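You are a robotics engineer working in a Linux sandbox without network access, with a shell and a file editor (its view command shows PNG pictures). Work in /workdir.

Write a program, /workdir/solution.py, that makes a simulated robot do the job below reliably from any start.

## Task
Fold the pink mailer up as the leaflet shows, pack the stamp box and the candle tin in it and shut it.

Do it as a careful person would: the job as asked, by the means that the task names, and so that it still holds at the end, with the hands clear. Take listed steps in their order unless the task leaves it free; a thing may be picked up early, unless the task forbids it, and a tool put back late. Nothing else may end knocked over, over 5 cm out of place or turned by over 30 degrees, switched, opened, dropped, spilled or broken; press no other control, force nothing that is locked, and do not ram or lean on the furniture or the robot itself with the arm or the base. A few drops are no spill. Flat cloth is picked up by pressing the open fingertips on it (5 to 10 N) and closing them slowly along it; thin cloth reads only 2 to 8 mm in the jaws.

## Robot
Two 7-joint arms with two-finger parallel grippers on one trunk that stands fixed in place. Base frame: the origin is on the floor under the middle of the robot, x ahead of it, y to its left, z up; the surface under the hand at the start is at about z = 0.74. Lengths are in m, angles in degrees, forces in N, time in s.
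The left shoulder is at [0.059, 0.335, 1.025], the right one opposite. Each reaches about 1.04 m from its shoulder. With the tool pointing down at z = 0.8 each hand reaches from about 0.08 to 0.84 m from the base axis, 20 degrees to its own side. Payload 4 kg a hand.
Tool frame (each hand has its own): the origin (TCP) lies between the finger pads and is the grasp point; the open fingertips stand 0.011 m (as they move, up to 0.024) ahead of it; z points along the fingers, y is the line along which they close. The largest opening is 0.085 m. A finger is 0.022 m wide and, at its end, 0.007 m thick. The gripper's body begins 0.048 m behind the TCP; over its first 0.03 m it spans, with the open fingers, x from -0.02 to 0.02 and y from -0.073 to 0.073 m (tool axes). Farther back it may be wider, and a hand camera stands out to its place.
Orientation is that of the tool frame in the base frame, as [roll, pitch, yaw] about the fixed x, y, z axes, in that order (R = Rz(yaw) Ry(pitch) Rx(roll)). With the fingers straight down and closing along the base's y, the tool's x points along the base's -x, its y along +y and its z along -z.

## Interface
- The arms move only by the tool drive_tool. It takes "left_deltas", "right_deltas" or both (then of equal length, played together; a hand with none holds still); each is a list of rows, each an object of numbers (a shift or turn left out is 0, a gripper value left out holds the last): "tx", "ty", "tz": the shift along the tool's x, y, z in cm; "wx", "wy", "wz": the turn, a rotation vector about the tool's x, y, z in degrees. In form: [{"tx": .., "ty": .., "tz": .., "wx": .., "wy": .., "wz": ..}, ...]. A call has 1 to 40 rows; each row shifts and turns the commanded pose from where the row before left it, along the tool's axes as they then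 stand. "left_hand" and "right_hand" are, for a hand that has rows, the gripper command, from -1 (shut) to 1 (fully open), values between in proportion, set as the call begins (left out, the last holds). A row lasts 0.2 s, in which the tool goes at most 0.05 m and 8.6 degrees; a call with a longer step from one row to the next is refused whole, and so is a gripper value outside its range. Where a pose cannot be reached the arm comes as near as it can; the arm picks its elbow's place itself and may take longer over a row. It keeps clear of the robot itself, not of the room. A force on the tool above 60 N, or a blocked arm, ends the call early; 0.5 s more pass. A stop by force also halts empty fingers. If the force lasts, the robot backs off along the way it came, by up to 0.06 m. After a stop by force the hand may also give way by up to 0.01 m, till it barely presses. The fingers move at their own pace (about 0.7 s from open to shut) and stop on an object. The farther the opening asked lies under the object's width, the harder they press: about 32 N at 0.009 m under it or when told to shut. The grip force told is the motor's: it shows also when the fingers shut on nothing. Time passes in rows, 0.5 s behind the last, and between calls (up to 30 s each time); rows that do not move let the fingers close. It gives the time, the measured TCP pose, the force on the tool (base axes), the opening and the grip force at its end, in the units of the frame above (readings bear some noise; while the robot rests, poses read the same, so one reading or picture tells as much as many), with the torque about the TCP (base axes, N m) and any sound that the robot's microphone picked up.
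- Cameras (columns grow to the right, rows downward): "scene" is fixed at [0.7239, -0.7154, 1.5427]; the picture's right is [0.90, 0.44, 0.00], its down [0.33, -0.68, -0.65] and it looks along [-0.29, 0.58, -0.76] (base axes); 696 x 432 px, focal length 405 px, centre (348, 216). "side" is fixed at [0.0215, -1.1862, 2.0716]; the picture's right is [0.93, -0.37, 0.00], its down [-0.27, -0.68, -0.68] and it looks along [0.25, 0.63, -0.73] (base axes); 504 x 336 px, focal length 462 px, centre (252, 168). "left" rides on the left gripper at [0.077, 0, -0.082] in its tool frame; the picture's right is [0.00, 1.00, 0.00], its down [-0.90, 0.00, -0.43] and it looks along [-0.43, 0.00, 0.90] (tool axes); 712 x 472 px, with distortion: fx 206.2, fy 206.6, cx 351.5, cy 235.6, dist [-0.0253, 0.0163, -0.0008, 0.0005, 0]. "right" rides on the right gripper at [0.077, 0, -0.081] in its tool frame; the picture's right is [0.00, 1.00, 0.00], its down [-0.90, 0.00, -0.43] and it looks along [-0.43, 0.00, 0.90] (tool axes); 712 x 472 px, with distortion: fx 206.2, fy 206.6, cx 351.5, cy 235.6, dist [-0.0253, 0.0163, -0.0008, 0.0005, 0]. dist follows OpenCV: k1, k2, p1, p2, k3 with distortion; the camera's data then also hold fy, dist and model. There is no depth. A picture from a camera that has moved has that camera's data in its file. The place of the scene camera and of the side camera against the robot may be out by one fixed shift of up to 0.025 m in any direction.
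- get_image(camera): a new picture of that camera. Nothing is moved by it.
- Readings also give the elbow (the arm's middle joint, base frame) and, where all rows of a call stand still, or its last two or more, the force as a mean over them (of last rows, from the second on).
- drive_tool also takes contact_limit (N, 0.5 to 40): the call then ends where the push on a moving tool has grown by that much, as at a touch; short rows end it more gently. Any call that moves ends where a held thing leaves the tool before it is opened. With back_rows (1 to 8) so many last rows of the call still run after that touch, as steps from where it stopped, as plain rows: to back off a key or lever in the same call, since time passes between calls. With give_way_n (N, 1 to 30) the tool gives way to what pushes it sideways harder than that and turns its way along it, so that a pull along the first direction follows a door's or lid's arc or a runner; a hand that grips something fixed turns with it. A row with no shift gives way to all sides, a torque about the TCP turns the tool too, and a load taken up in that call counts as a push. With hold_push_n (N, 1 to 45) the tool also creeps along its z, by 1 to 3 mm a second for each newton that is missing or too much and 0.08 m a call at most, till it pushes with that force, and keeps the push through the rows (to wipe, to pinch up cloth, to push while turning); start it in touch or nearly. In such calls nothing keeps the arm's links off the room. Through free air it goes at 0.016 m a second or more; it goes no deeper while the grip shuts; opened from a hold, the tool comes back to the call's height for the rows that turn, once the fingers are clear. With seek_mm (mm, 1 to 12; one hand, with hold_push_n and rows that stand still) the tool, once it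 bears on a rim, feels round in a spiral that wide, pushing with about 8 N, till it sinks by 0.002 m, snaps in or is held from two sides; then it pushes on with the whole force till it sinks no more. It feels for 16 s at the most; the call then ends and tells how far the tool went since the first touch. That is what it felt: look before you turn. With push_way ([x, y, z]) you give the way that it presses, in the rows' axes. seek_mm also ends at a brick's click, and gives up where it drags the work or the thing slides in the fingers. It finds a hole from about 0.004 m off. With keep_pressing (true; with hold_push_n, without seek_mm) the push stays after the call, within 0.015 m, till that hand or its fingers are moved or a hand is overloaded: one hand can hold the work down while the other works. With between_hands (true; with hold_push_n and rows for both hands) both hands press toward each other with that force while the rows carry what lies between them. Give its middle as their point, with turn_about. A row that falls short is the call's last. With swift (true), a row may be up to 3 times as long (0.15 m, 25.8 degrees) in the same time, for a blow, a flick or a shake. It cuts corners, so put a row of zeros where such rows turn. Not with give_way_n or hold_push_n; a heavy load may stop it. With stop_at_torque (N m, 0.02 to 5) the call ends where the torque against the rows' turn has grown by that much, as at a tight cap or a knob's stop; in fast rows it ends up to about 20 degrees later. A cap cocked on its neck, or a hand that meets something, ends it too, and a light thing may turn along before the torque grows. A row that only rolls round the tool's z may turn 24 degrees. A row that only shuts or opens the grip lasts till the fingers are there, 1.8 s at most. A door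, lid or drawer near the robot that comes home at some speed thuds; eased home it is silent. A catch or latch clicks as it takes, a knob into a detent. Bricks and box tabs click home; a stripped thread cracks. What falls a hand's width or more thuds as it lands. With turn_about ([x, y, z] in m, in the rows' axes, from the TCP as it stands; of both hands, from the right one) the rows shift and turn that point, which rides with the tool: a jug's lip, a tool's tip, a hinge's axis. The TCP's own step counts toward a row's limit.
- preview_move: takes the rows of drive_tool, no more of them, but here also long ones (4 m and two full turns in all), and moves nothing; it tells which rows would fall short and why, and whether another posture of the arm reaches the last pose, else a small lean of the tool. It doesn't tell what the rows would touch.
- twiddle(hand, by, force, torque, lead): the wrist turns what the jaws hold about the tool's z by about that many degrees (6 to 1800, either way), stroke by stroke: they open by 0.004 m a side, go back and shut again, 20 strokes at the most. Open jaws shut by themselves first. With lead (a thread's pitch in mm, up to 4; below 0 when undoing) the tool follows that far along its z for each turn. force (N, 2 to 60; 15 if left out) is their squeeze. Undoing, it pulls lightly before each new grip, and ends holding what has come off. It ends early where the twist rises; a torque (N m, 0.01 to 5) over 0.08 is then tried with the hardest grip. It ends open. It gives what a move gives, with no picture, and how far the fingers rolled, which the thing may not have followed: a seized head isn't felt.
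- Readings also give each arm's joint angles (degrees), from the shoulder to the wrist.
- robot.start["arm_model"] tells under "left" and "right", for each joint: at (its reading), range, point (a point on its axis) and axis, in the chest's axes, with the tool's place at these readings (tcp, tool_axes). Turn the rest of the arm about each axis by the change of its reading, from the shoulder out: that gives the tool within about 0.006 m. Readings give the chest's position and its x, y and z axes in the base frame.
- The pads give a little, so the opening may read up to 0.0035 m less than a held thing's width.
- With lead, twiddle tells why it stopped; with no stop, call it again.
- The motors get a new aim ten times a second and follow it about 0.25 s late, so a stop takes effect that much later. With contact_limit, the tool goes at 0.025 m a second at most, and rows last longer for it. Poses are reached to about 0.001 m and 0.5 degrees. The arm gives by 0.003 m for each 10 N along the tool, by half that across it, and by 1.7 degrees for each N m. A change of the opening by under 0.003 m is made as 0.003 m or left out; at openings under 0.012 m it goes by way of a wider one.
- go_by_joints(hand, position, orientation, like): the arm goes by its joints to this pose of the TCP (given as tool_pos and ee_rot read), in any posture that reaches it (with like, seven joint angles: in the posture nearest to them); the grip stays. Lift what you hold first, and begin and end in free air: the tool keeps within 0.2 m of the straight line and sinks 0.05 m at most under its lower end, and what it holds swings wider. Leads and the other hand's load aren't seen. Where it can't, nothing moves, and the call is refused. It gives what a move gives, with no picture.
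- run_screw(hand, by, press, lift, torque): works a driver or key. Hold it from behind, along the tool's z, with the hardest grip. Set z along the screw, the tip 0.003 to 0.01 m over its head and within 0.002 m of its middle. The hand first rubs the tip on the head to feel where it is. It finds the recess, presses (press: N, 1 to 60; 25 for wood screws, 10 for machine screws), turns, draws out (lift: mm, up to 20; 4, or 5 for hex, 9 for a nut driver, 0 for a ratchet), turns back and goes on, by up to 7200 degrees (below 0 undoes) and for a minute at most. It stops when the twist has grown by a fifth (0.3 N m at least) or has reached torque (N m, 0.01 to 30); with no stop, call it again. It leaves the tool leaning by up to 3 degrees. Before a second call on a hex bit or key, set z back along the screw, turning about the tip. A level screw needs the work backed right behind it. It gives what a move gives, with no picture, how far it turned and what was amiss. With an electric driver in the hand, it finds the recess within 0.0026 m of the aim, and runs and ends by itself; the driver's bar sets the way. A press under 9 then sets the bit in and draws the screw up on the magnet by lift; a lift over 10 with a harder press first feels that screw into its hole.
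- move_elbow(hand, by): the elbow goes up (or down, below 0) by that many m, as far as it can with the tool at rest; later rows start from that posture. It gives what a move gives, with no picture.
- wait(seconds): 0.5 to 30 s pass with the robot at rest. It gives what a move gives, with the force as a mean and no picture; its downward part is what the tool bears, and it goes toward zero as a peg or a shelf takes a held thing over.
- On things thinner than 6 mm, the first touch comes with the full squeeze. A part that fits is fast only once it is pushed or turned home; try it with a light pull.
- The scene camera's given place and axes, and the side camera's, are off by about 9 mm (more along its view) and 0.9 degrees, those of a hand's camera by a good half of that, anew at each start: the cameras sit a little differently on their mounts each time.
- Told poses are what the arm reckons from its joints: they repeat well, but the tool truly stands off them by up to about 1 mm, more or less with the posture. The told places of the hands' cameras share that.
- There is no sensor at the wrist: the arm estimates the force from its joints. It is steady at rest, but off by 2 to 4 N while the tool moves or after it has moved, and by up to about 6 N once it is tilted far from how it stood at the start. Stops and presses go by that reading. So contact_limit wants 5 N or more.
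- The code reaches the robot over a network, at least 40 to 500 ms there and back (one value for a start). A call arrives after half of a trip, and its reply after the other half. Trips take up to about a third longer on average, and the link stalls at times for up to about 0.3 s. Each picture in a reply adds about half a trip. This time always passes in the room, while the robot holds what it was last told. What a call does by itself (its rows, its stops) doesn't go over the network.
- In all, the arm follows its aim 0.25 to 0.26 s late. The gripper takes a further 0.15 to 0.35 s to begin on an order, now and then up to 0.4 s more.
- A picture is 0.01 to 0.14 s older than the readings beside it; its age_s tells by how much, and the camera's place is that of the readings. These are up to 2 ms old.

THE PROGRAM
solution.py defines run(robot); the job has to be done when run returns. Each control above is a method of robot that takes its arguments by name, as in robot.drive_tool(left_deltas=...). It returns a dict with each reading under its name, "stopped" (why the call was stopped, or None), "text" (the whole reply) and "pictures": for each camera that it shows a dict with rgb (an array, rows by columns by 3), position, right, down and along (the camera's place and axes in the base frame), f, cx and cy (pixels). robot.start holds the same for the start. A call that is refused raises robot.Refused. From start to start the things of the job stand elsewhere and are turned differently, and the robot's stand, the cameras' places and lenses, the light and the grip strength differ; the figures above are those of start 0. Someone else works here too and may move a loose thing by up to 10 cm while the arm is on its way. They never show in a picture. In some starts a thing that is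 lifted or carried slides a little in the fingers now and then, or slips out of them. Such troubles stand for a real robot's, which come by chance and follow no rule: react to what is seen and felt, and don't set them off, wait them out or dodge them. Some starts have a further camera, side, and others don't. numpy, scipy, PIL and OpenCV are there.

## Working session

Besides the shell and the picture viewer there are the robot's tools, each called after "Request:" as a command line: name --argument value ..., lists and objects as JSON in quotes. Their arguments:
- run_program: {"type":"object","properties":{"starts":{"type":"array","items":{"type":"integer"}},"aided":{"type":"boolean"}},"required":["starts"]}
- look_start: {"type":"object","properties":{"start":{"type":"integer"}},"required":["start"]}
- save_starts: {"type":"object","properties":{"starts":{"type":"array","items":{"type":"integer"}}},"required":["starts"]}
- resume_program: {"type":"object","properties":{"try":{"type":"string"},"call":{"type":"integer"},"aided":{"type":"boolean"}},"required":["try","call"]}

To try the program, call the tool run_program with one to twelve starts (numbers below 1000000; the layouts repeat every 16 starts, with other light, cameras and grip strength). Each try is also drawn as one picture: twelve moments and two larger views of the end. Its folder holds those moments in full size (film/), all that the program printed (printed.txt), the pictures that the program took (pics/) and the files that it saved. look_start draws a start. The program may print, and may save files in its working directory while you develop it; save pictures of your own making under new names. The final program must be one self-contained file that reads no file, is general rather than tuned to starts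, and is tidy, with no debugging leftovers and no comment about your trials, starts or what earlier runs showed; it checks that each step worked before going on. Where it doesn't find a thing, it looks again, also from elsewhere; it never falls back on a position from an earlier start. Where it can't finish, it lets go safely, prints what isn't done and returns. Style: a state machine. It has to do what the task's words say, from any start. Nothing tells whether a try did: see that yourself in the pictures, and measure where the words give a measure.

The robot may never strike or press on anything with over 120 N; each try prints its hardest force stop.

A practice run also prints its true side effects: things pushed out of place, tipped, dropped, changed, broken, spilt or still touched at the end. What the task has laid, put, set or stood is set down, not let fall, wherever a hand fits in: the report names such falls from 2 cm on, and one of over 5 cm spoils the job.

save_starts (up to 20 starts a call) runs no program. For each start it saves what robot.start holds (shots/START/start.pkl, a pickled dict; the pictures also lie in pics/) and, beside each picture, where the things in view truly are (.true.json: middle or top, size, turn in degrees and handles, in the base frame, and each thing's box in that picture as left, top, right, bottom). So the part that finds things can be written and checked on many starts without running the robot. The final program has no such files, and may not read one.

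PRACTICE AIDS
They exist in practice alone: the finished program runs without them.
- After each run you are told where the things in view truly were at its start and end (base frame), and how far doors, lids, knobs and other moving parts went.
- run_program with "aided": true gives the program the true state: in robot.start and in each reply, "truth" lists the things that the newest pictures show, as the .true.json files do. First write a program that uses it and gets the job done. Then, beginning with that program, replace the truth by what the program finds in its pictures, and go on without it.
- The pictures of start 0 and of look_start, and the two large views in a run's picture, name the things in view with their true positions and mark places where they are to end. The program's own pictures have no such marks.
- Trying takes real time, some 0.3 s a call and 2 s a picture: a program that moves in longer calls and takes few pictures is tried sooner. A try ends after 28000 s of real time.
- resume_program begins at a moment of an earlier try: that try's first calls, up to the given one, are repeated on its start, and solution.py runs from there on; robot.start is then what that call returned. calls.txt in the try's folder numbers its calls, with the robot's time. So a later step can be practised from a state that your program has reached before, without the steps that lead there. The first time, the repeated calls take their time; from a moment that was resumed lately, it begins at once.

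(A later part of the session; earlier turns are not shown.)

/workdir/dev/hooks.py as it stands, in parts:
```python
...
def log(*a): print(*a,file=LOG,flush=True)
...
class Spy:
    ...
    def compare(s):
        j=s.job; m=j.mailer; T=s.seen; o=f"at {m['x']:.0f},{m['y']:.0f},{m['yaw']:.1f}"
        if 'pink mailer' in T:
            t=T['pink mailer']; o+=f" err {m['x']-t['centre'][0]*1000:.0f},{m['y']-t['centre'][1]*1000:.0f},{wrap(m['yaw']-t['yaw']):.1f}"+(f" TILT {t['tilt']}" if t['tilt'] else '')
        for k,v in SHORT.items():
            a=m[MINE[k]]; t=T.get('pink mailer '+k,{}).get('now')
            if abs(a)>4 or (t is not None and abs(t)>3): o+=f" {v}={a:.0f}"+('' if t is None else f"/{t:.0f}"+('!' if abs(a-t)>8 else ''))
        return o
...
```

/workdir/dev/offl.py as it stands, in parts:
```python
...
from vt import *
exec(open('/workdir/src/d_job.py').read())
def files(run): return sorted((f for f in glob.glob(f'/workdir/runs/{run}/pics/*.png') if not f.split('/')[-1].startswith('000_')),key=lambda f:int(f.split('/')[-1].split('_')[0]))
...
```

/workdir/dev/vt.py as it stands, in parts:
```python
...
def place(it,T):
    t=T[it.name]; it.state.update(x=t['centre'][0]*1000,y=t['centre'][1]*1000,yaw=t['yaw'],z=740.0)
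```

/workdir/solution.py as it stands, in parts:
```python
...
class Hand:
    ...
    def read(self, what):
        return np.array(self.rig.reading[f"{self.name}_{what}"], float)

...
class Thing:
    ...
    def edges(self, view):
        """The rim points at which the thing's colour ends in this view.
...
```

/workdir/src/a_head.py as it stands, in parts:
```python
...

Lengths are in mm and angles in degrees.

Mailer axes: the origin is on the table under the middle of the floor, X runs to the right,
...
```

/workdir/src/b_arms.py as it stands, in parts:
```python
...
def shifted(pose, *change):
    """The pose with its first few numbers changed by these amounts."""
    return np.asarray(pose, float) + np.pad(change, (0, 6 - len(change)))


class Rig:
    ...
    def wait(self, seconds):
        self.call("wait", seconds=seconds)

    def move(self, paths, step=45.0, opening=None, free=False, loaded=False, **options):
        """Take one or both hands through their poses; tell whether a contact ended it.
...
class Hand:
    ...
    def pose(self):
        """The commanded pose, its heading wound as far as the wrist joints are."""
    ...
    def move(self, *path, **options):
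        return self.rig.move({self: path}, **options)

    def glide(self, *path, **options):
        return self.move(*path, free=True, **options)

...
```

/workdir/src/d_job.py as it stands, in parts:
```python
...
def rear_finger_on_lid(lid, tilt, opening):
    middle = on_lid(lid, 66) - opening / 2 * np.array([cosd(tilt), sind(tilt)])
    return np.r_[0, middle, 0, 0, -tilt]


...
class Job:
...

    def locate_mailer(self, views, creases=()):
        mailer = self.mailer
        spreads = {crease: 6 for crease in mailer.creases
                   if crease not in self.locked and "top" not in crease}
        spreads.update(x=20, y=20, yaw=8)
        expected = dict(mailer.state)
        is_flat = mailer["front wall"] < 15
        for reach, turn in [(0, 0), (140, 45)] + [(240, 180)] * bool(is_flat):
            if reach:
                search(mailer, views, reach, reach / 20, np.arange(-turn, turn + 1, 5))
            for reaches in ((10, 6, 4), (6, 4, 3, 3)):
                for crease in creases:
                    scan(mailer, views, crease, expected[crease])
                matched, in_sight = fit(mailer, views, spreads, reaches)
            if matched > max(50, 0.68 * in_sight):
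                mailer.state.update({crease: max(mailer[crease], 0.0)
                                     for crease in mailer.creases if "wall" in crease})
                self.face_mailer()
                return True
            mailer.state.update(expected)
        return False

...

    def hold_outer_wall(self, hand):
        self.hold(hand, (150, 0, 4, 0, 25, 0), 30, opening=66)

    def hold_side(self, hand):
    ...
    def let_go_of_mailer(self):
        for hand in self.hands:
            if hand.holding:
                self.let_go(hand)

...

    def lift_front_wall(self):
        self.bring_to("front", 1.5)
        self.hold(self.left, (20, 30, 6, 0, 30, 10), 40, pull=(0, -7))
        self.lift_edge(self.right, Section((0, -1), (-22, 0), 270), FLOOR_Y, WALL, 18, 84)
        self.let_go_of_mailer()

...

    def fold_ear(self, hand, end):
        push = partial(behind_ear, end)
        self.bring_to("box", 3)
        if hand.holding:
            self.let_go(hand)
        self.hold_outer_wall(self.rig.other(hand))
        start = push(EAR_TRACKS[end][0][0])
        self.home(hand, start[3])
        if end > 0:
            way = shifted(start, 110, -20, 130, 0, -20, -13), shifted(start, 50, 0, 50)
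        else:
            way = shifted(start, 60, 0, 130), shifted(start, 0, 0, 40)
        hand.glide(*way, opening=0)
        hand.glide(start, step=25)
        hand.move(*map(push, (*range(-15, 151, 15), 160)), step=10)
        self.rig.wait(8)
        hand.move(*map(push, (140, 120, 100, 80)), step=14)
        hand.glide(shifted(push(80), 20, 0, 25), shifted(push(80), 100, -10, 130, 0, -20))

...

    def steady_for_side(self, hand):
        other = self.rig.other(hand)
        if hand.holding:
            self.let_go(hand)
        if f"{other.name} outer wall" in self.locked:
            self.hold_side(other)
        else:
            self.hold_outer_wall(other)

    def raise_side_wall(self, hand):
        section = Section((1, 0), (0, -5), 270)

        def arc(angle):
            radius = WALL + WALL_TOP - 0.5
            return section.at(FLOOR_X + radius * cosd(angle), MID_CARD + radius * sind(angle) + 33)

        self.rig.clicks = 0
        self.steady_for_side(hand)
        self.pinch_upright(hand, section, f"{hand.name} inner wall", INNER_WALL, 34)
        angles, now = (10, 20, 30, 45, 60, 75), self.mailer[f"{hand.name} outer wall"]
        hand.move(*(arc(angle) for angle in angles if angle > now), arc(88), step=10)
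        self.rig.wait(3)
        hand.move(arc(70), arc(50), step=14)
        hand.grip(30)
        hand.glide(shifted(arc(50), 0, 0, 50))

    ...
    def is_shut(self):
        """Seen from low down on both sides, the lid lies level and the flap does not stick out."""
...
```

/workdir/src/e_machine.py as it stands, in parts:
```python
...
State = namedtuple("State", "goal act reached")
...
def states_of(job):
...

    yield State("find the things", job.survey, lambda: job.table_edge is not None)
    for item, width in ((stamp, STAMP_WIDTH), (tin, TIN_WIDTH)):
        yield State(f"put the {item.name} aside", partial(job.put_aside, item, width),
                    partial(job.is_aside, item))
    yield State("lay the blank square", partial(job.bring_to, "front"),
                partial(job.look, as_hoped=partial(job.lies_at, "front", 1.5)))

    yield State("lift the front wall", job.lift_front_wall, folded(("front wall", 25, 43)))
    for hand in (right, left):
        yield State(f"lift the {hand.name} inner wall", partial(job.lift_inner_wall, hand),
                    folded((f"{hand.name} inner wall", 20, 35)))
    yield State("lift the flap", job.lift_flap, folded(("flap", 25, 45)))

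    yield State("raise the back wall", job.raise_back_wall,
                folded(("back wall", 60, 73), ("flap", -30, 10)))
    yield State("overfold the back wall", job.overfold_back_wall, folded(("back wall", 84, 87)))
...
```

```bash
cd /workdir; cut -c1-330 runs/048_start201/log.txt | sed -E 's/ [lr][fb]e=[0-9/]+//g; s/ [lr][oti]=[0-9/]+//g' | tail -n +3; grep -E "shut_lid l" runs/048_start201/trace.txt | sed 's/\[ */[/g; s/  */ /g' | sed -E 's/ [lr][fb]e=[0-9/]+//g; s/ [lr][otiw]=[0-9/]+//g' | cut -c1-150; cat > /tmp/p2.py <<'E'
def prep(job,R,L,rig,spy,m):
    L.move(*[rear_finger_on_lid(a,t,46) for a,t in ((66,25),(72,10),(80,0),(92,-8))],step=8)
    rig.wait(3); L.glide(shifted(L.pose(),0,0,70),step=10); job.let_go_of_mailer(); rig.wait(5)
    log('check ->',job.is_shut(),spy.compare()); raise SystemError
E
dev/mk from=046_start201:712 prep=/tmp/p2.py
```

```text
   [729] look 2 (149, 156) at 488,-6,-89.8 err 1,-1,0.2 F=91/90 B=90/91 Lid=36/34 T=62/64 lw=93/92 rw=85/92
check -> False at 488,-6,-89.8 err 1,-1,0.2 F=91/90 B=90/91 Lid=36/34 T=62/64 lw=93/92 rw=85/92
[729] 1561s STATE 26 shut the lid
   [737] look 2 (261, 276) at 488,-5,-89.9 err 1,0,0.1 F=89/90 B=92/91 Lid=33/34 T=65/64 lw=97/92 rw=90/92
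   [748] look 1 (120, 128) at 488,-5,-89.9 err 1,-0,0.1 F=88/90 B=92/91 Lid=33/34 T=66/64 lw=98/92 rw=93/92
   [772] look 2 (204, 208) at 488,-6,-89.8 err 1,-1,0.2 F=89/89 B=91/91 Lid=88/92 T=90/88 lw=98/92 rw=93/92
ALL DONE 1681.6 at 488,-6,-89.8 err 1,-1,0.2 F=89/89 B=91/91 Lid=90/92 T=90/88 lw=98/92 rw=93/92
[752] 1623s shut_lid l:[0 -29 162] F[1 1 1] w46.4 j[43 30 -2 91 10 53 -139] | F=90 B=91 Lid=34 T=64 | [0 -1] -0 
[753] 1627s shut_lid l:[0 -25 81] F[2 3 3] w46.8 j[89 43 44 118 24 8 -172] | F=90 B=90 Lid=63 T=110 | [0 -1] -0 
[754] 1629s shut_lid l:[0 -36 67] F[2 1 1] w46.4 j[38 45 2 81 -7 60 -123] | F=89 B=91 Lid=92 T=88 | [0 -1] -0 
[756] 1635s shut_lid l:[1 -37 137] F[1 0 1] w46.4 j[38 40 2 77 -7 70 -124] | F=89 B=91 Lid=92 T=88 | [0 0] -0 
shut the lid
```

Request:
resume_program --try "046_start201" --call 712 --aided true

```text
start 201: the program ran to its end; ended at 1577 s after 20 calls; force stops 0; side effects: none; picture: runs/049_start201/film.png
truly, at the start (base frame, m): pink mailer middle [0.457, 0.104, 0.741], turned -150.0 degrees; stamp box middle [0.561, -0.268, 0.751], turned -122.0 degrees; pink mailer inside top [0.459, 0.101, 0.743], turned -150.0 degrees; candle tin middle [0.486, 0.485, 0.753], turned -22.0 degrees; pink mailer tuck flap middle [0.58, -0.104, 0.741], turned to -0.0 degrees (shut 90.0, open 0.0); pink mailer right lid wing middle [0.45, -0.09, 0.741], turned to 0.0 degrees (shut 90.0, open 0.0); pink mailer lid middle [0.54, -0.037, 0.741], turned to -0.0 degrees (shut 90.0, open 0.0); pink mailer left front ear middle [0.513, 0.232, 0.741], turned to -0.0 degrees (shut 90.0, open 0.0); pink mailer front wall middle [0.415, 0.176, 0.741], turned to 0.0 degrees (shut 90.0, open 0.0); pink mailer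 right back ear middle [0.401, -0.023, 0.741], turned to 0.0 degrees (shut 90.0, open 0.0); pink mailer back wall middle [0.499, 0.033, 0.741], turned to -0.0 degrees (shut 90.0, open 0.0); pink mailer left lid wing middle [0.631, 0.016, 0.741], turned to 0.0 degrees (shut 90.0, open 0.0); pink mailer left outer wall middle [0.565, 0.168, 0.741], turned to -0.0 degrees (shut 90.0, open 0.0); pink mailer left wall top middle [0.595, 0.185, 0.741], turned to -0.0 degrees (shut 90.0, open 0.0); pink mailer left inner wall middle [0.624, 0.203, 0.741], turned to -0.0 degrees (shut 90.0, open 0.0); pink mailer left back ear middle [0.595, 0.091, 0.741], turned to 0.0 degrees (shut 90.0, open 0.0)
truly, at the end (base frame, m): pink mailer middle [0.484, -0.005, 0.741], turned -90.0 degrees; stamp box middle [0.489, -0.053, 0.754], turned -1.0 degrees; pink mailer inside top [0.488, -0.005, 0.743], turned -90.0 degrees; candle tin middle [0.491, 0.015, 0.756], turned -21.0 degrees; pink mailer left wall top middle [0.484, 0.085, 0.804], turned to 92.9 degrees (shut 90.0, open 0.0); pink mailer right wall top middle [0.483, -0.095, 0.804], turned to 93.4 degrees (shut 90.0, open 0.0); pink mailer left outer wall middle [0.484, 0.088, 0.773], turned to 89.6 degrees (shut 90.0, open 0.0); pink mailer right outer wall middle [0.483, -0.099, 0.773], turned to 89.6 degrees (shut 90.0, open 0.0); pink mailer left lid wing middle [0.485, 0.076, 0.779], turned to 92.0 degrees (shut 90.0, open 0.0); pink mailer right lid wing middle [0.485, -0.086, 0.779], turned to 92.1 degrees (shut 90.0, open 0.0); pink mailer right inner wall middle [0.483, -0.092, 0.773], turned to 85.9 degrees (shut 90.0, open 0.0); pink mailer lid middle [0.484, -0.005, 0.802], turned to 91.5 degrees (shut 90.0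, open 0.0); pink mailer front wall middle [0.432, -0.005, 0.773], turned to 89.3 degrees (shut 90.0, open 0.0); pink mailer tuck flap middle [0.435, -0.005, 0.772], turned to 88.1 degrees (shut 90.0, open 0.0); pink mailer back wall middle [0.534, -0.005, 0.773], turned to 91.1 degrees (shut 90.0, open 0.0)
truly, parts that move: pink mailer tuck flap turns from 90 (shut) to 0 (open) degrees: -0 at the start, -0 to 119.5 on the way, 88.1 at the end; pink mailer right lid wing turns from 90 (shut) to 0 (open) degrees: 0 at the start, 0 to 92.1 on the way, 92.1 at the end; pink mailer lid turns from 90 (shut) to 0 (open) degrees: -0 at the start, -0 to 91.5 on the way, 91.5 at the end; pink mailer left front ear turns from 90 (shut) to 0 (open) degrees: -0 at the start, -0 to 89.5 on the way, 89.4 at the end; pink mailer front wall turns from 90 (shut) to 0 (open) degrees: 0 at the start, 0 to 89.8 on the way, 89.3 at the end; pink mailer right back ear turns from 90 (shut) to 0 (open) degrees: 0 at the start, 0 to 0 on the way, 0 at the end; pink mailer back wall turns from 90 (shut) to 0 (open) degrees: -0 at the start, -0 to 91.2 on the way, 91.1 at the end; pink mailer left lid wing turns from 90 (shut) to 0 (open) degrees: 0 at the start, 0 to 92 on the way, 92 at the end
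```

```bash
cd /workdir; grep -E "look|check" runs/049_start201/log.txt | sed -E 's/ [lr][fb]e=[0-9/]+//g; s/ [lr][oti]=[0-9/]+//g' | cut -c1-200; head -3 runs/049_start201/trace.txt | sed 's/\[ */[/g; s/  */ /g' | sed -E 's/ [lr][fb]e=[0-9/]+//g; s/ [lr][otiw]=[0-9/]+//g' | cut -c1-330; echo; grep -h "left the tool" runs/04[45]_*/trace.txt | sed -E 's/^\[[0-9]+\] [0-9]+s ([^ ]*) .*(stopped in row [0-9]+).*/\1 \2/' | sort | uniq -c
```

```text
   [732] look 2 (200, 206) at 484,-6,-90.1 err 0,-1,-0.1 F=89/89 B=91/91 Lid=88/92 T=90/88 lw=90/92 rw=90/92
check -> True at 484,-6,-90.1 err 0,-1,-0.1 F=89/89 B=91/91 Lid=90/92 T=90/88 lw=90/92 rw=90/92
    log('check ->',job.is_shut(),spy.compare()); raise SystemError
[713] 1521s prep l:[1 -31 83] F[1 2 0] w45.7 j[59 35 17 103 4 32 -140] | F=89 B=91 Lid=68 T=105 | [1 2] 0 stopped in row 4 (left hand): the held thing left the tool; the commanded pose is now the measured one 
[714] 1523s prep l:[0 -36 68] F[1 0 3] w45.7 j[40 44 4 83 -9 60 -122] | F=89 B=91 Lid=91 T=89 | [1 2] 0 
[715] 1527s prep>wait l:[0 -36 67] F[1 0 3] w45.7 j[40 44 4 83 -9 60 -122] r:[97 13 64] F[1 -2 28] w0.0 j[5 38 -11 106 -28 34 -81] | F=89 B=91 Lid=92 T=88 | [1 2] 0 

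      3 let_go stopped in row 2
     18 let_go stopped in row 3
      9 relax>yield_to stopped in row 2
     17 relax>yield_to stopped in row 3
     20 relax>yield_to stopped in row 4
      5 roll_side_wall stopped in row 3
      1 shut_lid stopped in row 4
```

```bash
cd /workdir; cat > /tmp/ed7.py <<'E'
def sub(f,a,b):
    s=open(f).read(); assert s.count(a)==1,(s.count(a),a); open(f,'w').write(s.replace(a,b))
J='src/d_job.py'; M='src/e_machine.py'
sub('src/a_head.py','''Lengths are in mm and angles in degrees.
''','''The hand cameras find the things by fitting models of them to their edges.  Mostly one hand
holds the mailer while the other folds.  A state machine takes the steps in the leaflet's order
and looks at the result of each before it goes on.

Lengths are in mm and angles in degrees.
''')
sub(M,'''    yield State("lift the front wall"''','''    # While the blank lies flat, the free edges are bent up so that the fingers can take them.
    yield State("lift the front wall"''')
sub(J,'''        is_flat = mailer["front wall"] < 15
        for reach, turn in [(0, 0), (140, 45)] + [(240, 180)] * bool(is_flat):
''','''        searches = [(0, 0), (140, 45)]
        if mailer["front wall"] < 15:       # the flat blank cannot be mistaken, however it lies
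            searches.append((240, 180))
        for reach, turn in searches:
''')
sub(J,'''    def locate_mailer(self, views, creases=()):
''','''    def locate_mailer(self, views, creases=()):
        """Fit the mailer to the views, searching ever farther round its last place."""
''')
sub(J,'''    def steady_for_side(self, hand):
''','''    def steady_for_side(self, hand):
        """Hold the mailer by the side that this hand is not to work on."""
''')
sub(J,'''    def raise_side_wall(self, hand):
''','''    def raise_side_wall(self, hand):
        """Carry the outer wall up by the inner one; it springs back about half way."""
''')
sub(J,'''    def fold_ear(self, hand, end):
''','''    def fold_ear(self, hand, end):
        """Sweep the back (1) or the front (-1) ear far into the box and hold it there."""
''')
sub(J,'''    def lift_front_wall(self):
''','''    def lift_front_wall(self):
''')
sub(J,'''    def hold_outer_wall(self, hand):
''','''    def hold_outer_wall(self, hand):
        """Press on the flat side wall with open fingers, so that the blank cannot turn."""
''')
E
python3 /tmp/ed7.py; dev/mk final; awk 'length>100{print FNR": "length}' solution.py; python3 dev/lint.py | grep -v "unused local"; grep -n "#" solution.py | grep -v -- "-----" | cut -c1-140; grep -n -E "open\(|truth|import " solution.py; cp -r src /tmp/src_050; cp solution.py /tmp/solution_050.py
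```

```text
UNDEFINED thing top
UNDEFINED points top
UNDEFINED margin top
once: ['__getitem__']
attr? set()
26:SQUARE_YAW = -90.0      # yaw of the mailer's X in the base frame when its lid points away
83:ARM_STIFFNESS = 1.9     # N per mm
84:ROW_TURN = 8.0          # the most that the tool turns in one row
156:                # The fingers only came off card that they leant on: go on from where they are.
336:FLOOR_X, FLOOR_Y = 93.3, 51.5       # the creases round the floor
726:HOME = (250, -40, 250)              # where a hand may turn, clear of the upright lid
729:# For each heading, the poses of a first look and those of a second one.
732:ROBOT_CLEARANCE = 165.0             # card must not come nearer to the robot than this x
733:ITEM_CLEARANCE = 385.0              # items nearer to the middle line than this are put aside
734:EASY_STRETCH = 450.0                # nearer in, the wrist straightens and may flip over
737:# Where the finger stands while it folds an ear, for the back (1) and the front (-1):
738:# the ear's angle, the finger's distance from the crease, its leans and its heading.
871:        if mailer["front wall"] < 15:       # the flat blank cannot be mistaken, however it lies
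1089:            share *= 1.15       # the card lags behind the fingers
1376:        hand.stay(18, **hand.pushing(40))       # the palm now flattens the wall's top
1520:SETBACKS_ALLOWED = 4    # in each state
1538:    # While the blank lies flat, the free edges are bent up so that the fingers can take them.
16:from collections import deque, namedtuple
17:from functools import partial
18:from itertools import cycle
20:import cv2
21:import numpy as np
22:from scipy.spatial.transform import Rotation
```

Request:
run_program --starts '[210,211,212,213,214,215,216,217,218,219,220,221]'

```text
start 210: the program ran to its end; ended at 1588 s after 746 calls; force stops 0; side effects: none; picture: runs/050_start210/film.png
truly, at the start (base frame, m): pink mailer middle [0.428, 0.06, 0.741], turned -35.0 degrees; stamp box middle [0.454, -0.33, 0.751], turned -64.0 degrees; pink mailer inside top [0.43, 0.063, 0.743], turned -35.0 degrees; candle tin middle [0.367, 0.278, 0.753], turned -53.0 degrees; pink mailer tuck flap middle [0.565, 0.259, 0.741], turned to -0.0 degrees (shut 90.0, open 0.0); pink mailer left lid wing middle [0.435, 0.255, 0.741], turned to 0.0 degrees (shut 90.0, open 0.0); pink mailer lid middle [0.521, 0.195, 0.741], turned to -0.0 degrees (shut 90.0, open 0.0); pink mailer right front ear middle [0.474, -0.071, 0.741], turned to -0.0 degrees (shut 90.0, open 0.0); pink mailer left back ear middle [0.382, 0.191, 0.741], turned to 0.0 degrees (shut 90.0, open 0.0); pink mailer right inner wall middle [0.588, -0.05, 0.741], turned to -0.0 degrees (shut 90.0, open 0.0); pink mailer right wall top middle [0.56, -0.031, 0.741], turned to -0.0 degrees (shut 90.0, open 0.0); pink mailer back wall middle [0.475, 0.129, 0.741], turned to -0.0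 degrees (shut 90.0, open 0.0); pink mailer right outer wall middle [0.531, -0.011, 0.741], turned to -0.0 degrees (shut 90.0, open 0.0); pink mailer right lid wing middle [0.608, 0.136, 0.741], turned to 0.0 degrees (shut 90.0, open 0.0); pink mailer front wall middle [0.381, -0.008, 0.741], turned to 0.0 degrees (shut 90.0, open 0.0); pink mailer right back ear middle [0.567, 0.063, 0.741], turned to 0.0 degrees (shut 90.0, open 0.0)
truly, at the end (base frame, m): pink mailer middle [0.484, -0.004, 0.741], turned -88.0 degrees; stamp box middle [0.493, -0.052, 0.754], turned 2.0 degrees; pink mailer inside top [0.488, -0.004, 0.743], turned -88.0 degrees; candle tin middle [0.489, 0.015, 0.756], turned -51.0 degrees; pink mailer left wall top middle [0.481, 0.086, 0.804], turned to 93.4 degrees (shut 90.0, open 0.0); pink mailer right wall top middle [0.488, -0.094, 0.804], turned to 93.4 degrees (shut 90.0, open 0.0); pink mailer left outer wall middle [0.481, 0.089, 0.773], turned to 89.6 degrees (shut 90.0, open 0.0); pink mailer right outer wall middle [0.488, -0.098, 0.773], turned to 89.6 degrees (shut 90.0, open 0.0); pink mailer right front ear middle [0.459, -0.095, 0.772], turned to 89.5 degrees (shut 90.0, open 0.0); pink mailer left front ear middle [0.452, 0.085, 0.772], turned to 89.4 degrees (shut 90.0, open 0.0); pink mailer left lid wing middle [0.483, 0.077, 0.779], turned to 91.8 degrees (shut 90.0, open 0.0); pink mailer right lid wing middle [0.489, -0.085, 0.779], turned to 92.7 degrees (shut 90.0, open 0.0); pink mailer left inner wall middle [0.481, 0.082, 0.773], turned to 85.9 degrees (shut 90.0, open 0.0); pink mailer right inner wall middle [0.488, -0.091, 0.773], turned to 85.9 degrees (shut 90.0, open 0.0); pink mailer left back ear middle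 [0.509, 0.087, 0.771], turned to 89.5 degrees (shut 90.0, open 0.0); pink mailer right back ear middle [0.516, -0.093, 0.771], turned to 89.5 degrees (shut 90.0, open 0.0)
truly, parts that move: pink mailer tuck flap turns from 90 (shut) to 0 (open) degrees: -0 at the start, -48.5 to 111.9 on the way, 88.2 at the end; pink mailer left lid wing turns from 90 (shut) to 0 (open) degrees: 0 at the start, 0 to 154.6 on the way, 91.8 at the end; pink mailer lid turns from 90 (shut) to 0 (open) degrees: -0 at the start, -1 to 91.4 on the way, 91.4 at the end; pink mailer right front ear turns from 90 (shut) to 0 (open) degrees: -0 at the start, -28.7 to 154.5 on the way, 89.5 at the end; pink mailer left back ear turns from 90 (shut) to 0 (open) degrees: 0 at the start, -29 to 154 on the way, 89.5 at the end; pink mailer right inner wall turns from 90 (shut) to 0 (open) degrees: -0 at the start, -0 to 139.5 on the way, 85.9 at the end; pink mailer right wall top turns from 90 (shut) to 0 (open) degrees: -0 at the start, -3.4 to 94.8 on the way, 93.4 at the end; pink mailer back wall turns from 90 (shut) to 0 (open) degrees: -0 at the start, -0 to 148.6 on the way, 91.1 at the end
The mailer is folded, packed and shut.

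start 211: the program ran to its end; ended at 1453 s after 704 calls; force stops 0; side effects: none; picture: runs/050_start211/film.png
truly, at the start (base frame, m): pink mailer middle [0.401, 0.022, 0.741], turned -130.0 degrees; stamp box middle [0.559, -0.287, 0.751], turned 130.0 degrees; pink mailer inside top [0.404, 0.019, 0.743], turned -130.0 degrees; candle tin middle [0.437, 0.236, 0.753], turned 149.0 degrees; pink mailer left inner wall middle [0.525, 0.171, 0.741], turned to -0.0 degrees (shut 90.0, open 0.0); pink mailer left wall top middle [0.504, 0.145, 0.741], turned to -0.0 degrees (shut 90.0, open 0.0); pink mailer left front ear middle [0.411, 0.161, 0.741], turned to -0.0 degrees (shut 90.0, open 0.0); pink mailer left outer wall middle [0.481, 0.118, 0.741], turned to -0.0 degrees (shut 90.0, open 0.0); pink mailer left back ear middle [0.536, 0.056, 0.741], turned to 0.0 degrees (shut 90.0, open 0.0); pink mailer right lid wing middle [0.46, -0.164, 0.741], turned to 0.0 degrees (shut 90.0, open 0.0); pink mailer front wall middle [0.338, 0.075, 0.741], turned to 0.0 degrees (shut 90.0, open 0.0); pink mailer tuck flap middle [0.587, -0.133, 0.741], turned to -0.0 degrees (shut 90.0, open 0.0); pink mailer right back ear middle [0.392, -0.117, 0.741], turned to 0.0 degrees (shut 90.0, open 0.0); pink mailer lid middle [0.528, -0.083, 0.741], turned to -0.0 degrees (shut 90.0, open 0.0); pink mailer left lid wing middle [0.595, -0.003, 0.741], turned to 0.0 degrees (shut 90.0, open 0.0); pink mailer back wall middle [0.465, -0.031, 0.741], turned to -0.0 degrees (shut 90.0, open 0.0)
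truly, at the end (base frame, m): pink mailer middle [0.479, -0.008, 0.741], turned -90.0 degrees; stamp box middle [0.484, -0.056, 0.754], turned 179.0 degrees; pink mailer inside top [0.483, -0.008, 0.743], turned -90.0 degrees; candle tin middle [0.485, 0.012, 0.756], turned 155.0 degrees; pink mailer left wall top middle [0.479, 0.082, 0.804], turned to 92.2 degrees (shut 90.0, open 0.0); pink mailer right wall top middle [0.479, -0.098, 0.804], turned to 92.9 degrees (shut 90.0, open 0.0); pink mailer left outer wall middle [0.479, 0.086, 0.773], turned to 89.6 degrees (shut 90.0, open 0.0); pink mailer left front ear middle [0.45, 0.082, 0.772], turned to 89.4 degrees (shut 90.0, open 0.0); pink mailer right outer wall middle [0.479, -0.102, 0.773], turned to 89.6 degrees (shut 90.0, open 0.0); pink mailer right front ear middle [0.45, -0.098, 0.772], turned to 89.4 degrees (shut 90.0, open 0.0); pink mailer left lid wing middle [0.481, 0.072, 0.779], turned to 94.2 degrees (shut 90.0, open 0.0); pink mailer right lid wing middle [0.48, -0.089, 0.779], turned to 92.2 degrees (shut 90.0, open 0.0); pink mailer left inner wall middle [0.479, 0.078, 0.774], turned to 87.1 degrees (shut 90.0, open 0.0); pink mailer right inner wall middle [0.479, -0.094, 0.774], turned to 86.5 degrees (shut 90.0, open 0.0); pink mailer left back ear middle [0.508, 0.082, 0.771], turned to 89.5 degrees (shut 90.0, open 0.0); pink mailer right back ear middle [0.507, -0.098, 0.771], turned to 89.5 degrees (shut 90.0, open 0.0)
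truly, parts that move: pink mailer left inner wall turns from 90 (shut) to 0 (open) degrees: -0 at the start, -0.1 to 139.8 on the way, 87.1 at the end; pink mailer left wall top turns from 90 (shut) to 0 (open) degrees: -0 at the start, -3.4 to 94.2 on the way, 92.2 at the end; pink mailer left front ear turns from 90 (shut) to 0 (open) degrees: -0 at the start, -37.4 to 158.3 on the way, 89.4 at the end; pink mailer left outer wall turns from 90 (shut) to 0 (open) degrees: -0 at the start, -2.7 to 90.5 on the way, 89.6 at the end; pink mailer left back ear turns from 90 (shut) to 0 (open) degrees: 0 at the start, -33.8 to 156.4 on the way, 89.5 at the end; pink mailer right lid wing turns from 90 (shut) to 0 (open) degrees: 0 at the start, -3.9 to 155.3 on the way, 92.2 at the end; pink mailer front wall turns from 90 (shut) to 0 (open) degrees: 0 at the start, 0 to 151 on the way, 89.3 at the end; pink mailer tuck flap turns from 90 (shut) to 0 (open) degrees: -0 at the start, -49.5 to 112.2 on the way, 88.1 at the end
The mailer is folded, packed and shut.

start 212: the program ran to its end; ended at 1549 s after 770 calls; force stops 0; side effects: none; picture: runs/050_start212/film.png
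truly, at the start (base frame, m): pink mailer middle [0.443, -0.052, 0.741], turned -134.0 degrees; stamp box middle [0.533, -0.404, 0.751], turned -114.0 degrees; pink mailer inside top [0.446, -0.055, 0.743], turned -134.0 degrees; candle tin middle [0.364, 0.223, 0.753], turned -179.0 degrees; pink mailer right lid wing middle [0.488, -0.242, 0.741], turned to 0.0 degrees (shut 90.0, open 0.0); pink mailer tuck flap middle [0.617, -0.221, 0.741], turned to -0.0 degrees (shut 90.0, open 0.0); pink mailer left inner wall middle [0.578, 0.087, 0.741], turned to -0.0 degrees (shut 90.0, open 0.0); pink mailer lid middle [0.561, -0.167, 0.741], turned to -0.0 degrees (shut 90.0, open 0.0); pink mailer left wall top middle [0.555, 0.062, 0.741], turned to -0.0 degrees (shut 90.0, open 0.0); pink mailer left front ear middle [0.463, 0.085, 0.741], turned to -0.0 degrees (shut 90.0, open 0.0); pink mailer right back ear middle [0.423, -0.19, 0.741], turned to 0.0 degrees (shut 90.0, open 0.0); pink mailer left outer wall middle [0.53, 0.037, 0.741], turned to -0.0 degrees (shut 90.0, open 0.0); pink mailer back wall middle [0.503, -0.11, 0.741], turned to -0.0 degrees (shut 90.0, open 0.0); pink mailer left back ear middle [0.58, -0.029, 0.741], turned to 0.0 degrees (shut 90.0, open 0.0); pink mailer front wall middle [0.384, 0.005, 0.741], turned to 0.0 degrees (shut 90.0, open 0.0); pink mailer right outer wall middle [0.356, -0.142, 0.741], turned to -0.0 degrees (shut 90.0, open 0.0)
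truly, at the end (base frame, m): pink mailer middle [0.481, -0.008, 0.741], turned -91.0 degrees; stamp box middle [0.486, -0.057, 0.754], turned 0.0 degrees; pink mailer inside top [0.485, -0.008, 0.743], turned -91.0 degrees; candle tin middle [0.487, 0.01, 0.756], turned -179.0 degrees; pink mailer left wall top middle [0.481, 0.082, 0.804], turned to 91.9 degrees (shut 90.0, open 0.0); pink mailer right wall top middle [0.48, -0.098, 0.805], turned to 89.3 degrees (shut 90.0, open 0.0); pink mailer left outer wall middle [0.481, 0.085, 0.773], turned to 89.6 degrees (shut 90.0, open 0.0); pink mailer left front ear middle [0.452, 0.082, 0.772], turned to 89.4 degrees (shut 90.0, open 0.0); pink mailer right outer wall middle [0.48, -0.102, 0.773], turned to 89.6 degrees (shut 90.0, open 0.0); pink mailer right front ear middle [0.45, -0.098, 0.772], turned to 89.5 degrees (shut 90.0, open 0.0); pink mailer left lid wing middle [0.483, 0.072, 0.779], turned to 93.3 degrees (shut 90.0, open 0.0); pink mailer right lid wing middle [0.481, -0.088, 0.779], turned to 94.3 degrees (shut 90.0, open 0.0); pink mailer left inner wall middle [0.481, 0.078, 0.774], turned to 87.5 degrees (shut 90.0, open 0.0); pink mailer right inner wall middle [0.48, -0.095, 0.774], turned to 90.1 degrees (shut 90.0, open 0.0); pink mailer left back ear middle [0.51, 0.082, 0.771], turned to 89.5 degrees (shut 90.0, open 0.0); pink mailer right back ear middle [0.508, -0.099, 0.771], turned to 89.5 degrees (shut 90.0, open 0.0)
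truly, parts that move: pink mailer right lid wing turns from 90 (shut) to 0 (open) degrees: 0 at the start, -2.5 to 158.5 on the way, 94.3 at the end; pink mailer tuck flap turns from 90 (shut) to 0 (open) degrees: -0 at the start, -49.1 to 112.4 on the way, 88.3 at the end; pink mailer left inner wall turns from 90 (shut) to 0 (open) degrees: -0 at the start, -0.1 to 139.8 on the way, 87.5 at the end; pink mailer lid turns from 90 (shut) to 0 (open) degrees: -0 at the start, -1.7 to 91.3 on the way, 91.3 at the end; pink mailer left wall top turns from 90 (shut) to 0 (open) degrees: -0 at the start, -3.4 to 94.4 on the way, 91.9 at the end; pink mailer left front ear turns from 90 (shut) to 0 (open) degrees: -0 at the start, -29.5 to 156.2 on the way, 89.4 at the end; pink mailer right back ear turns from 90 (shut) to 0 (open) degrees: 0 at the start, -32.9 to 155.8 on the way, 89.5 at the end; pink mailer left outer wall turns from 90 (shut) to 0 (open) degrees: -0 at the start, -2.9 to 90.5 on the way, 89.6 at the end
Setback while trying to roll the left side wall: it is not seen to be done.
Setback while trying to roll the left side wall: it is not seen to be done.
The mailer is folded, packed and shut.

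start 213: the program ran to its end; ended at 1683 s after 737 calls; force stops 0; side effects: none; picture: runs/050_start213/film.png
truly, at the start (base frame, m): pink mailer middle [0.484, -0.087, 0.741], turned -39.0 degrees; stamp box middle [0.441, -0.312, 0.751], turned 43.0 degrees; pink mailer inside top [0.487, -0.084, 0.743], turned -39.0 degrees; candle tin middle [0.586, 0.303, 0.753], turned -121.0 degrees; pink mailer left lid wing middle [0.505, 0.107, 0.741], turned to 0.0 degrees (shut 90.0, open 0.0); pink mailer tuck flap middle [0.635, 0.102, 0.741], turned to -0.0 degrees (shut 90.0, open 0.0); pink mailer left back ear middle [0.447, 0.047, 0.741], turned to 0.0 degrees (shut 90.0, open 0.0); pink mailer lid middle [0.587, 0.041, 0.741], turned to -0.0 degrees (shut 90.0, open 0.0); pink mailer front wall middle [0.432, -0.152, 0.741], turned to 0.0 degrees (shut 90.0, open 0.0); pink mailer back wall middle [0.536, -0.022, 0.741], turned to -0.0 degrees (shut 90.0, open 0.0); pink mailer right front ear middle [0.521, -0.221, 0.741], turned to -0.0 degrees (shut 90.0, open 0.0); pink mailer left front ear middle [0.345, -0.08, 0.741], turned to -0.0 degrees (shut 90.0, open 0.0); pink mailer left wall top middle [0.359, 0.013, 0.741], turned to -0.0 degrees (shut 90.0, open 0.0); pink mailer left outer wall middle [0.386, -0.009, 0.741], turned to -0.0 degrees (shut 90.0, open 0.0); pink mailer left inner wall middle [0.333, 0.034, 0.741], turned to -0.0 degrees (shut 90.0, open 0.0); pink mailer right outer wall middle [0.582, -0.165, 0.741], turned to -0.0 degrees (shut 90.0, open 0.0)
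truly, at the end (base frame, m): pink mailer middle [0.48, 0.001, 0.741], turned -90.0 degrees; stamp box middle [0.488, -0.048, 0.754], turned 179.0 degrees; pink mailer inside top [0.484, 0.001, 0.743], turned -90.0 degrees; candle tin middle [0.487, 0.02, 0.756], turned -120.0 degrees; pink mailer right wall top middle [0.48, -0.089, 0.804], turned to 93.5 degrees (shut 90.0, open 0.0); pink mailer left wall top middle [0.481, 0.091, 0.804], turned to 93.5 degrees (shut 90.0, open 0.0); pink mailer right outer wall middle [0.48, -0.093, 0.773], turned to 89.6 degrees (shut 90.0, open 0.0); pink mailer right front ear middle [0.45, -0.089, 0.772], turned to 89.5 degrees (shut 90.0, open 0.0); pink mailer left outer wall middle [0.481, 0.095, 0.773], turned to 89.6 degrees (shut 90.0, open 0.0); pink mailer left front ear middle [0.451, 0.091, 0.772], turned to 89.4 degrees (shut 90.0, open 0.0); pink mailer right lid wing middle [0.481, -0.08, 0.78], turned to 91.9 degrees (shut 90.0, open 0.0); pink mailer left lid wing middle [0.482, 0.082, 0.78], turned to 92.9 degrees (shut 90.0, open 0.0); pink mailer right inner wall middle [0.48, -0.085, 0.773], turned to 85.9 degrees (shut 90.0, open 0.0); pink mailer left inner wall middle [0.481, 0.087, 0.773], turned to 85.8 degrees (shut 90.0, open 0.0); pink mailer right back ear middle [0.508, -0.089, 0.771], turned to 89.5 degrees (shut 90.0, open 0.0); pink mailer left back ear middle [0.509, 0.091, 0.771], turned to 89.5 degrees (shut 90.0, open 0.0)
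truly, parts that move: pink mailer left lid wing turns from 90 (shut) to 0 (open) degrees: 0 at the start, 0 to 156.3 on the way, 92.9 at the end; pink mailer tuck flap turns from 90 (shut) to 0 (open) degrees: -0 at the start, -49.6 to 112.3 on the way, 89 at the end; pink mailer left back ear turns from 90 (shut) to 0 (open) degrees: 0 at the start, -27.8 to 154.7 on the way, 89.5 at the end; pink mailer lid turns from 90 (shut) to 0 (open) degrees: -0 at the start, -2 to 90.6 on the way, 90.6 at the end; pink mailer front wall turns from 90 (shut) to 0 (open) degrees: 0 at the start, 0 to 149.7 on the way, 89.2 at the end; pink mailer back wall turns from 90 (shut) to 0 (open) degrees: -0 at the start, -0 to 148.2 on the way, 91.1 at the end; pink mailer right front ear turns from 90 (shut) to 0 (open) degrees: -0 at the start, -32.3 to 154 on the way, 89.5 at the end; pink mailer left front ear turns from 90 (shut) to 0 (open) degrees: -0 at the start, -32.3 to 154.8 on the way, 89.4 at the end
The mailer is folded, packed and shut.

start 214: the program ran to its end; ended at 1545 s after 774 calls; force stops 0; side effects: none; picture: runs/050_start214/film.png
truly, at the start (base frame, m): pink mailer middle [0.52, 0.1, 0.741], turned -161.0 degrees; stamp box middle [0.475, -0.228, 0.751], turned 135.0 degrees; pink mailer inside top [0.521, 0.096, 0.743], turned -161.0 degrees; candle tin middle [0.485, 0.268, 0.753], turned -172.0 degrees; pink mailer front wall middle [0.493, 0.178, 0.741], turned to 0.0 degrees (shut 90.0, open 0.0); pink mailer right lid wing middle [0.475, -0.09, 0.741], turned to 0.0 degrees (shut 90.0, open 0.0); pink mailer tuck flap middle [0.6, -0.129, 0.741], turned to -0.0 degrees (shut 90.0, open 0.0); pink mailer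 left front ear middle [0.599, 0.214, 0.741], turned to -0.0 degrees (shut 90.0, open 0.0); pink mailer right front ear middle [0.387, 0.139, 0.741], turned to -0.0 degrees (shut 90.0, open 0.0); pink mailer lid middle [0.575, -0.055, 0.741], turned to -0.0 degrees (shut 90.0, open 0.0); pink mailer right back ear middle [0.441, -0.015, 0.741], turned to 0.0 degrees (shut 90.0, open 0.0); pink mailer left outer wall middle [0.638, 0.141, 0.741], turned to -0.0 degrees (shut 90.0, open 0.0); pink mailer back wall middle [0.548, 0.021, 0.741], turned to -0.0 degrees (shut 90.0, open 0.0); pink mailer right outer wall middle [0.402, 0.058, 0.741], turned to -0.0 degrees (shut 90.0, open 0.0); pink mailer left wall top middle [0.671, 0.153, 0.741], turned to -0.0 degrees (shut 90.0, open 0.0); pink mailer left lid wing middle [0.674, -0.02, 0.741], turned to 0.0 degrees (shut 90.0, open 0.0)
truly, at the end (base frame, m): pink mailer middle [0.483, -0.007, 0.741], turned -90.0 degrees; stamp box middle [0.487, -0.057, 0.754], turned 179.0 degrees; pink mailer inside top [0.487, -0.007, 0.743], turned -90.0 degrees; candle tin middle [0.489, 0.011, 0.756], turned -171.0 degrees; pink mailer left wall top middle [0.483, 0.083, 0.804], turned to 93.5 degrees (shut 90.0, open 0.0); pink mailer right wall top middle [0.482, -0.097, 0.804], turned to 93.5 degrees (shut 90.0, open 0.0); pink mailer right outer wall middle [0.482, -0.101, 0.773], turned to 89.6 degrees (shut 90.0, open 0.0); pink mailer left outer wall middle [0.483, 0.086, 0.773], turned to 89.6 degrees (shut 90.0, open 0.0); pink mailer left front ear middle [0.454, 0.083, 0.772], turned to 89.4 degrees (shut 90.0, open 0.0); pink mailer right front ear middle [0.453, -0.097, 0.772], turned to 89.4 degrees (shut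 90.0, open 0.0); pink mailer right lid wing middle [0.484, -0.089, 0.779], turned to 91.5 degrees (shut 90.0, open 0.0); pink mailer left lid wing middle [0.484, 0.074, 0.779], turned to 92.4 degrees (shut 90.0, open 0.0); pink mailer left inner wall middle [0.483, 0.079, 0.773], turned to 85.9 degrees (shut 90.0, open 0.0); pink mailer right inner wall middle [0.482, -0.094, 0.773], turned to 85.8 degrees (shut 90.0, open 0.0); pink mailer right back ear middle [0.511, -0.097, 0.771], turned to 89.5 degrees (shut 90.0, open 0.0); pink mailer left back ear middle [0.511, 0.083, 0.771], turned to 89.5 degrees (shut 90.0, open 0.0)
truly, parts that move: pink mailer front wall turns from 90 (shut) to 0 (open) degrees: 0 at the start, 0 to 149.7 on the way, 89.3 at the end; pink mailer right lid wing turns from 90 (shut) to 0 (open) degrees: 0 at the start, -3.8 to 154.2 on the way, 91.5 at the end; pink mailer tuck flap turns from 90 (shut) to 0 (open) degrees: -0 at the start, -49 to 112.9 on the way, 88.1 at the end; pink mailer left front ear turns from 90 (shut) to 0 (open) degrees: -0 at the start, -32.1 to 157.8 on the way, 89.4 at the end; pink mailer right front ear turns from 90 (shut) to 0 (open) degrees: -0 at the start, -32.1 to 154.1 on the way, 89.4 at the end; pink mailer lid turns from 90 (shut) to 0 (open) degrees: -0 at the start, -0.7 to 91.5 on the way, 91.5 at the end; pink mailer right back ear turns from 90 (shut) to 0 (open) degrees: 0 at the start, -31 to 153.6 on the way, 89.5 at the end; pink mailer left outer wall turns from 90 (shut) to 0 (open) degrees: -0 at the start, -2 to 90.6 on the way, 89.6 at the end
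The mailer is folded, packed and shut.

start 215: the program ran to its end; ended at 1482 s after 738 calls; force stops 0; side effects: none; picture: runs/050_start215/film.png
truly, at the start (base frame, m): pink mailer middle [0.481, 0.04, 0.741], turned -74.0 degrees; stamp box middle [0.653, -0.24, 0.751], turned 98.0 degrees; pink mailer inside top [0.485, 0.041, 0.743], turned -74.0 degrees; candle tin middle [0.375, 0.282, 0.753], turned 38.0 degrees; pink mailer left lid wing middle [0.609, 0.187, 0.741], turned to 0.0 degrees (shut 90.0, open 0.0); pink mailer left back ear middle [0.527, 0.171, 0.741], turned to 0.0 degrees (shut 90.0, open 0.0); pink mailer left inner wall middle [0.426, 0.226, 0.741], turned to -0.0 degrees (shut 90.0, open 0.0); pink mailer left wall top middle [0.436, 0.194, 0.741], turned to -0.0 degrees (shut 90.0, open 0.0); pink mailer left outer wall middle [0.446, 0.16, 0.741], turned to -0.0 degrees (shut 90.0, open 0.0); pink mailer lid middle [0.639, 0.086, 0.741], turned to -0.0 degrees (shut 90.0, open 0.0); pink mailer right front ear middle [0.434, -0.091, 0.741], turned to -0.0 degrees (shut 90.0, open 0.0); pink mailer back wall middle [0.561, 0.064, 0.741], turned to -0.0 degrees (shut 90.0, open 0.0); pink mailer left front ear middle [0.371, 0.125, 0.741], turned to -0.0 degrees (shut 90.0, open 0.0); pink mailer right wall top middle [0.526, -0.113, 0.741], turned to -0.0 degrees (shut 90.0, open 0.0); pink mailer right inner wall middle [0.535, -0.146, 0.741], turned to -0.0 degrees (shut 90.0, open 0.0); pink mailer tuck flap middle [0.713, 0.108, 0.741], turned to -0.0 degrees (shut 90.0, open 0.0)
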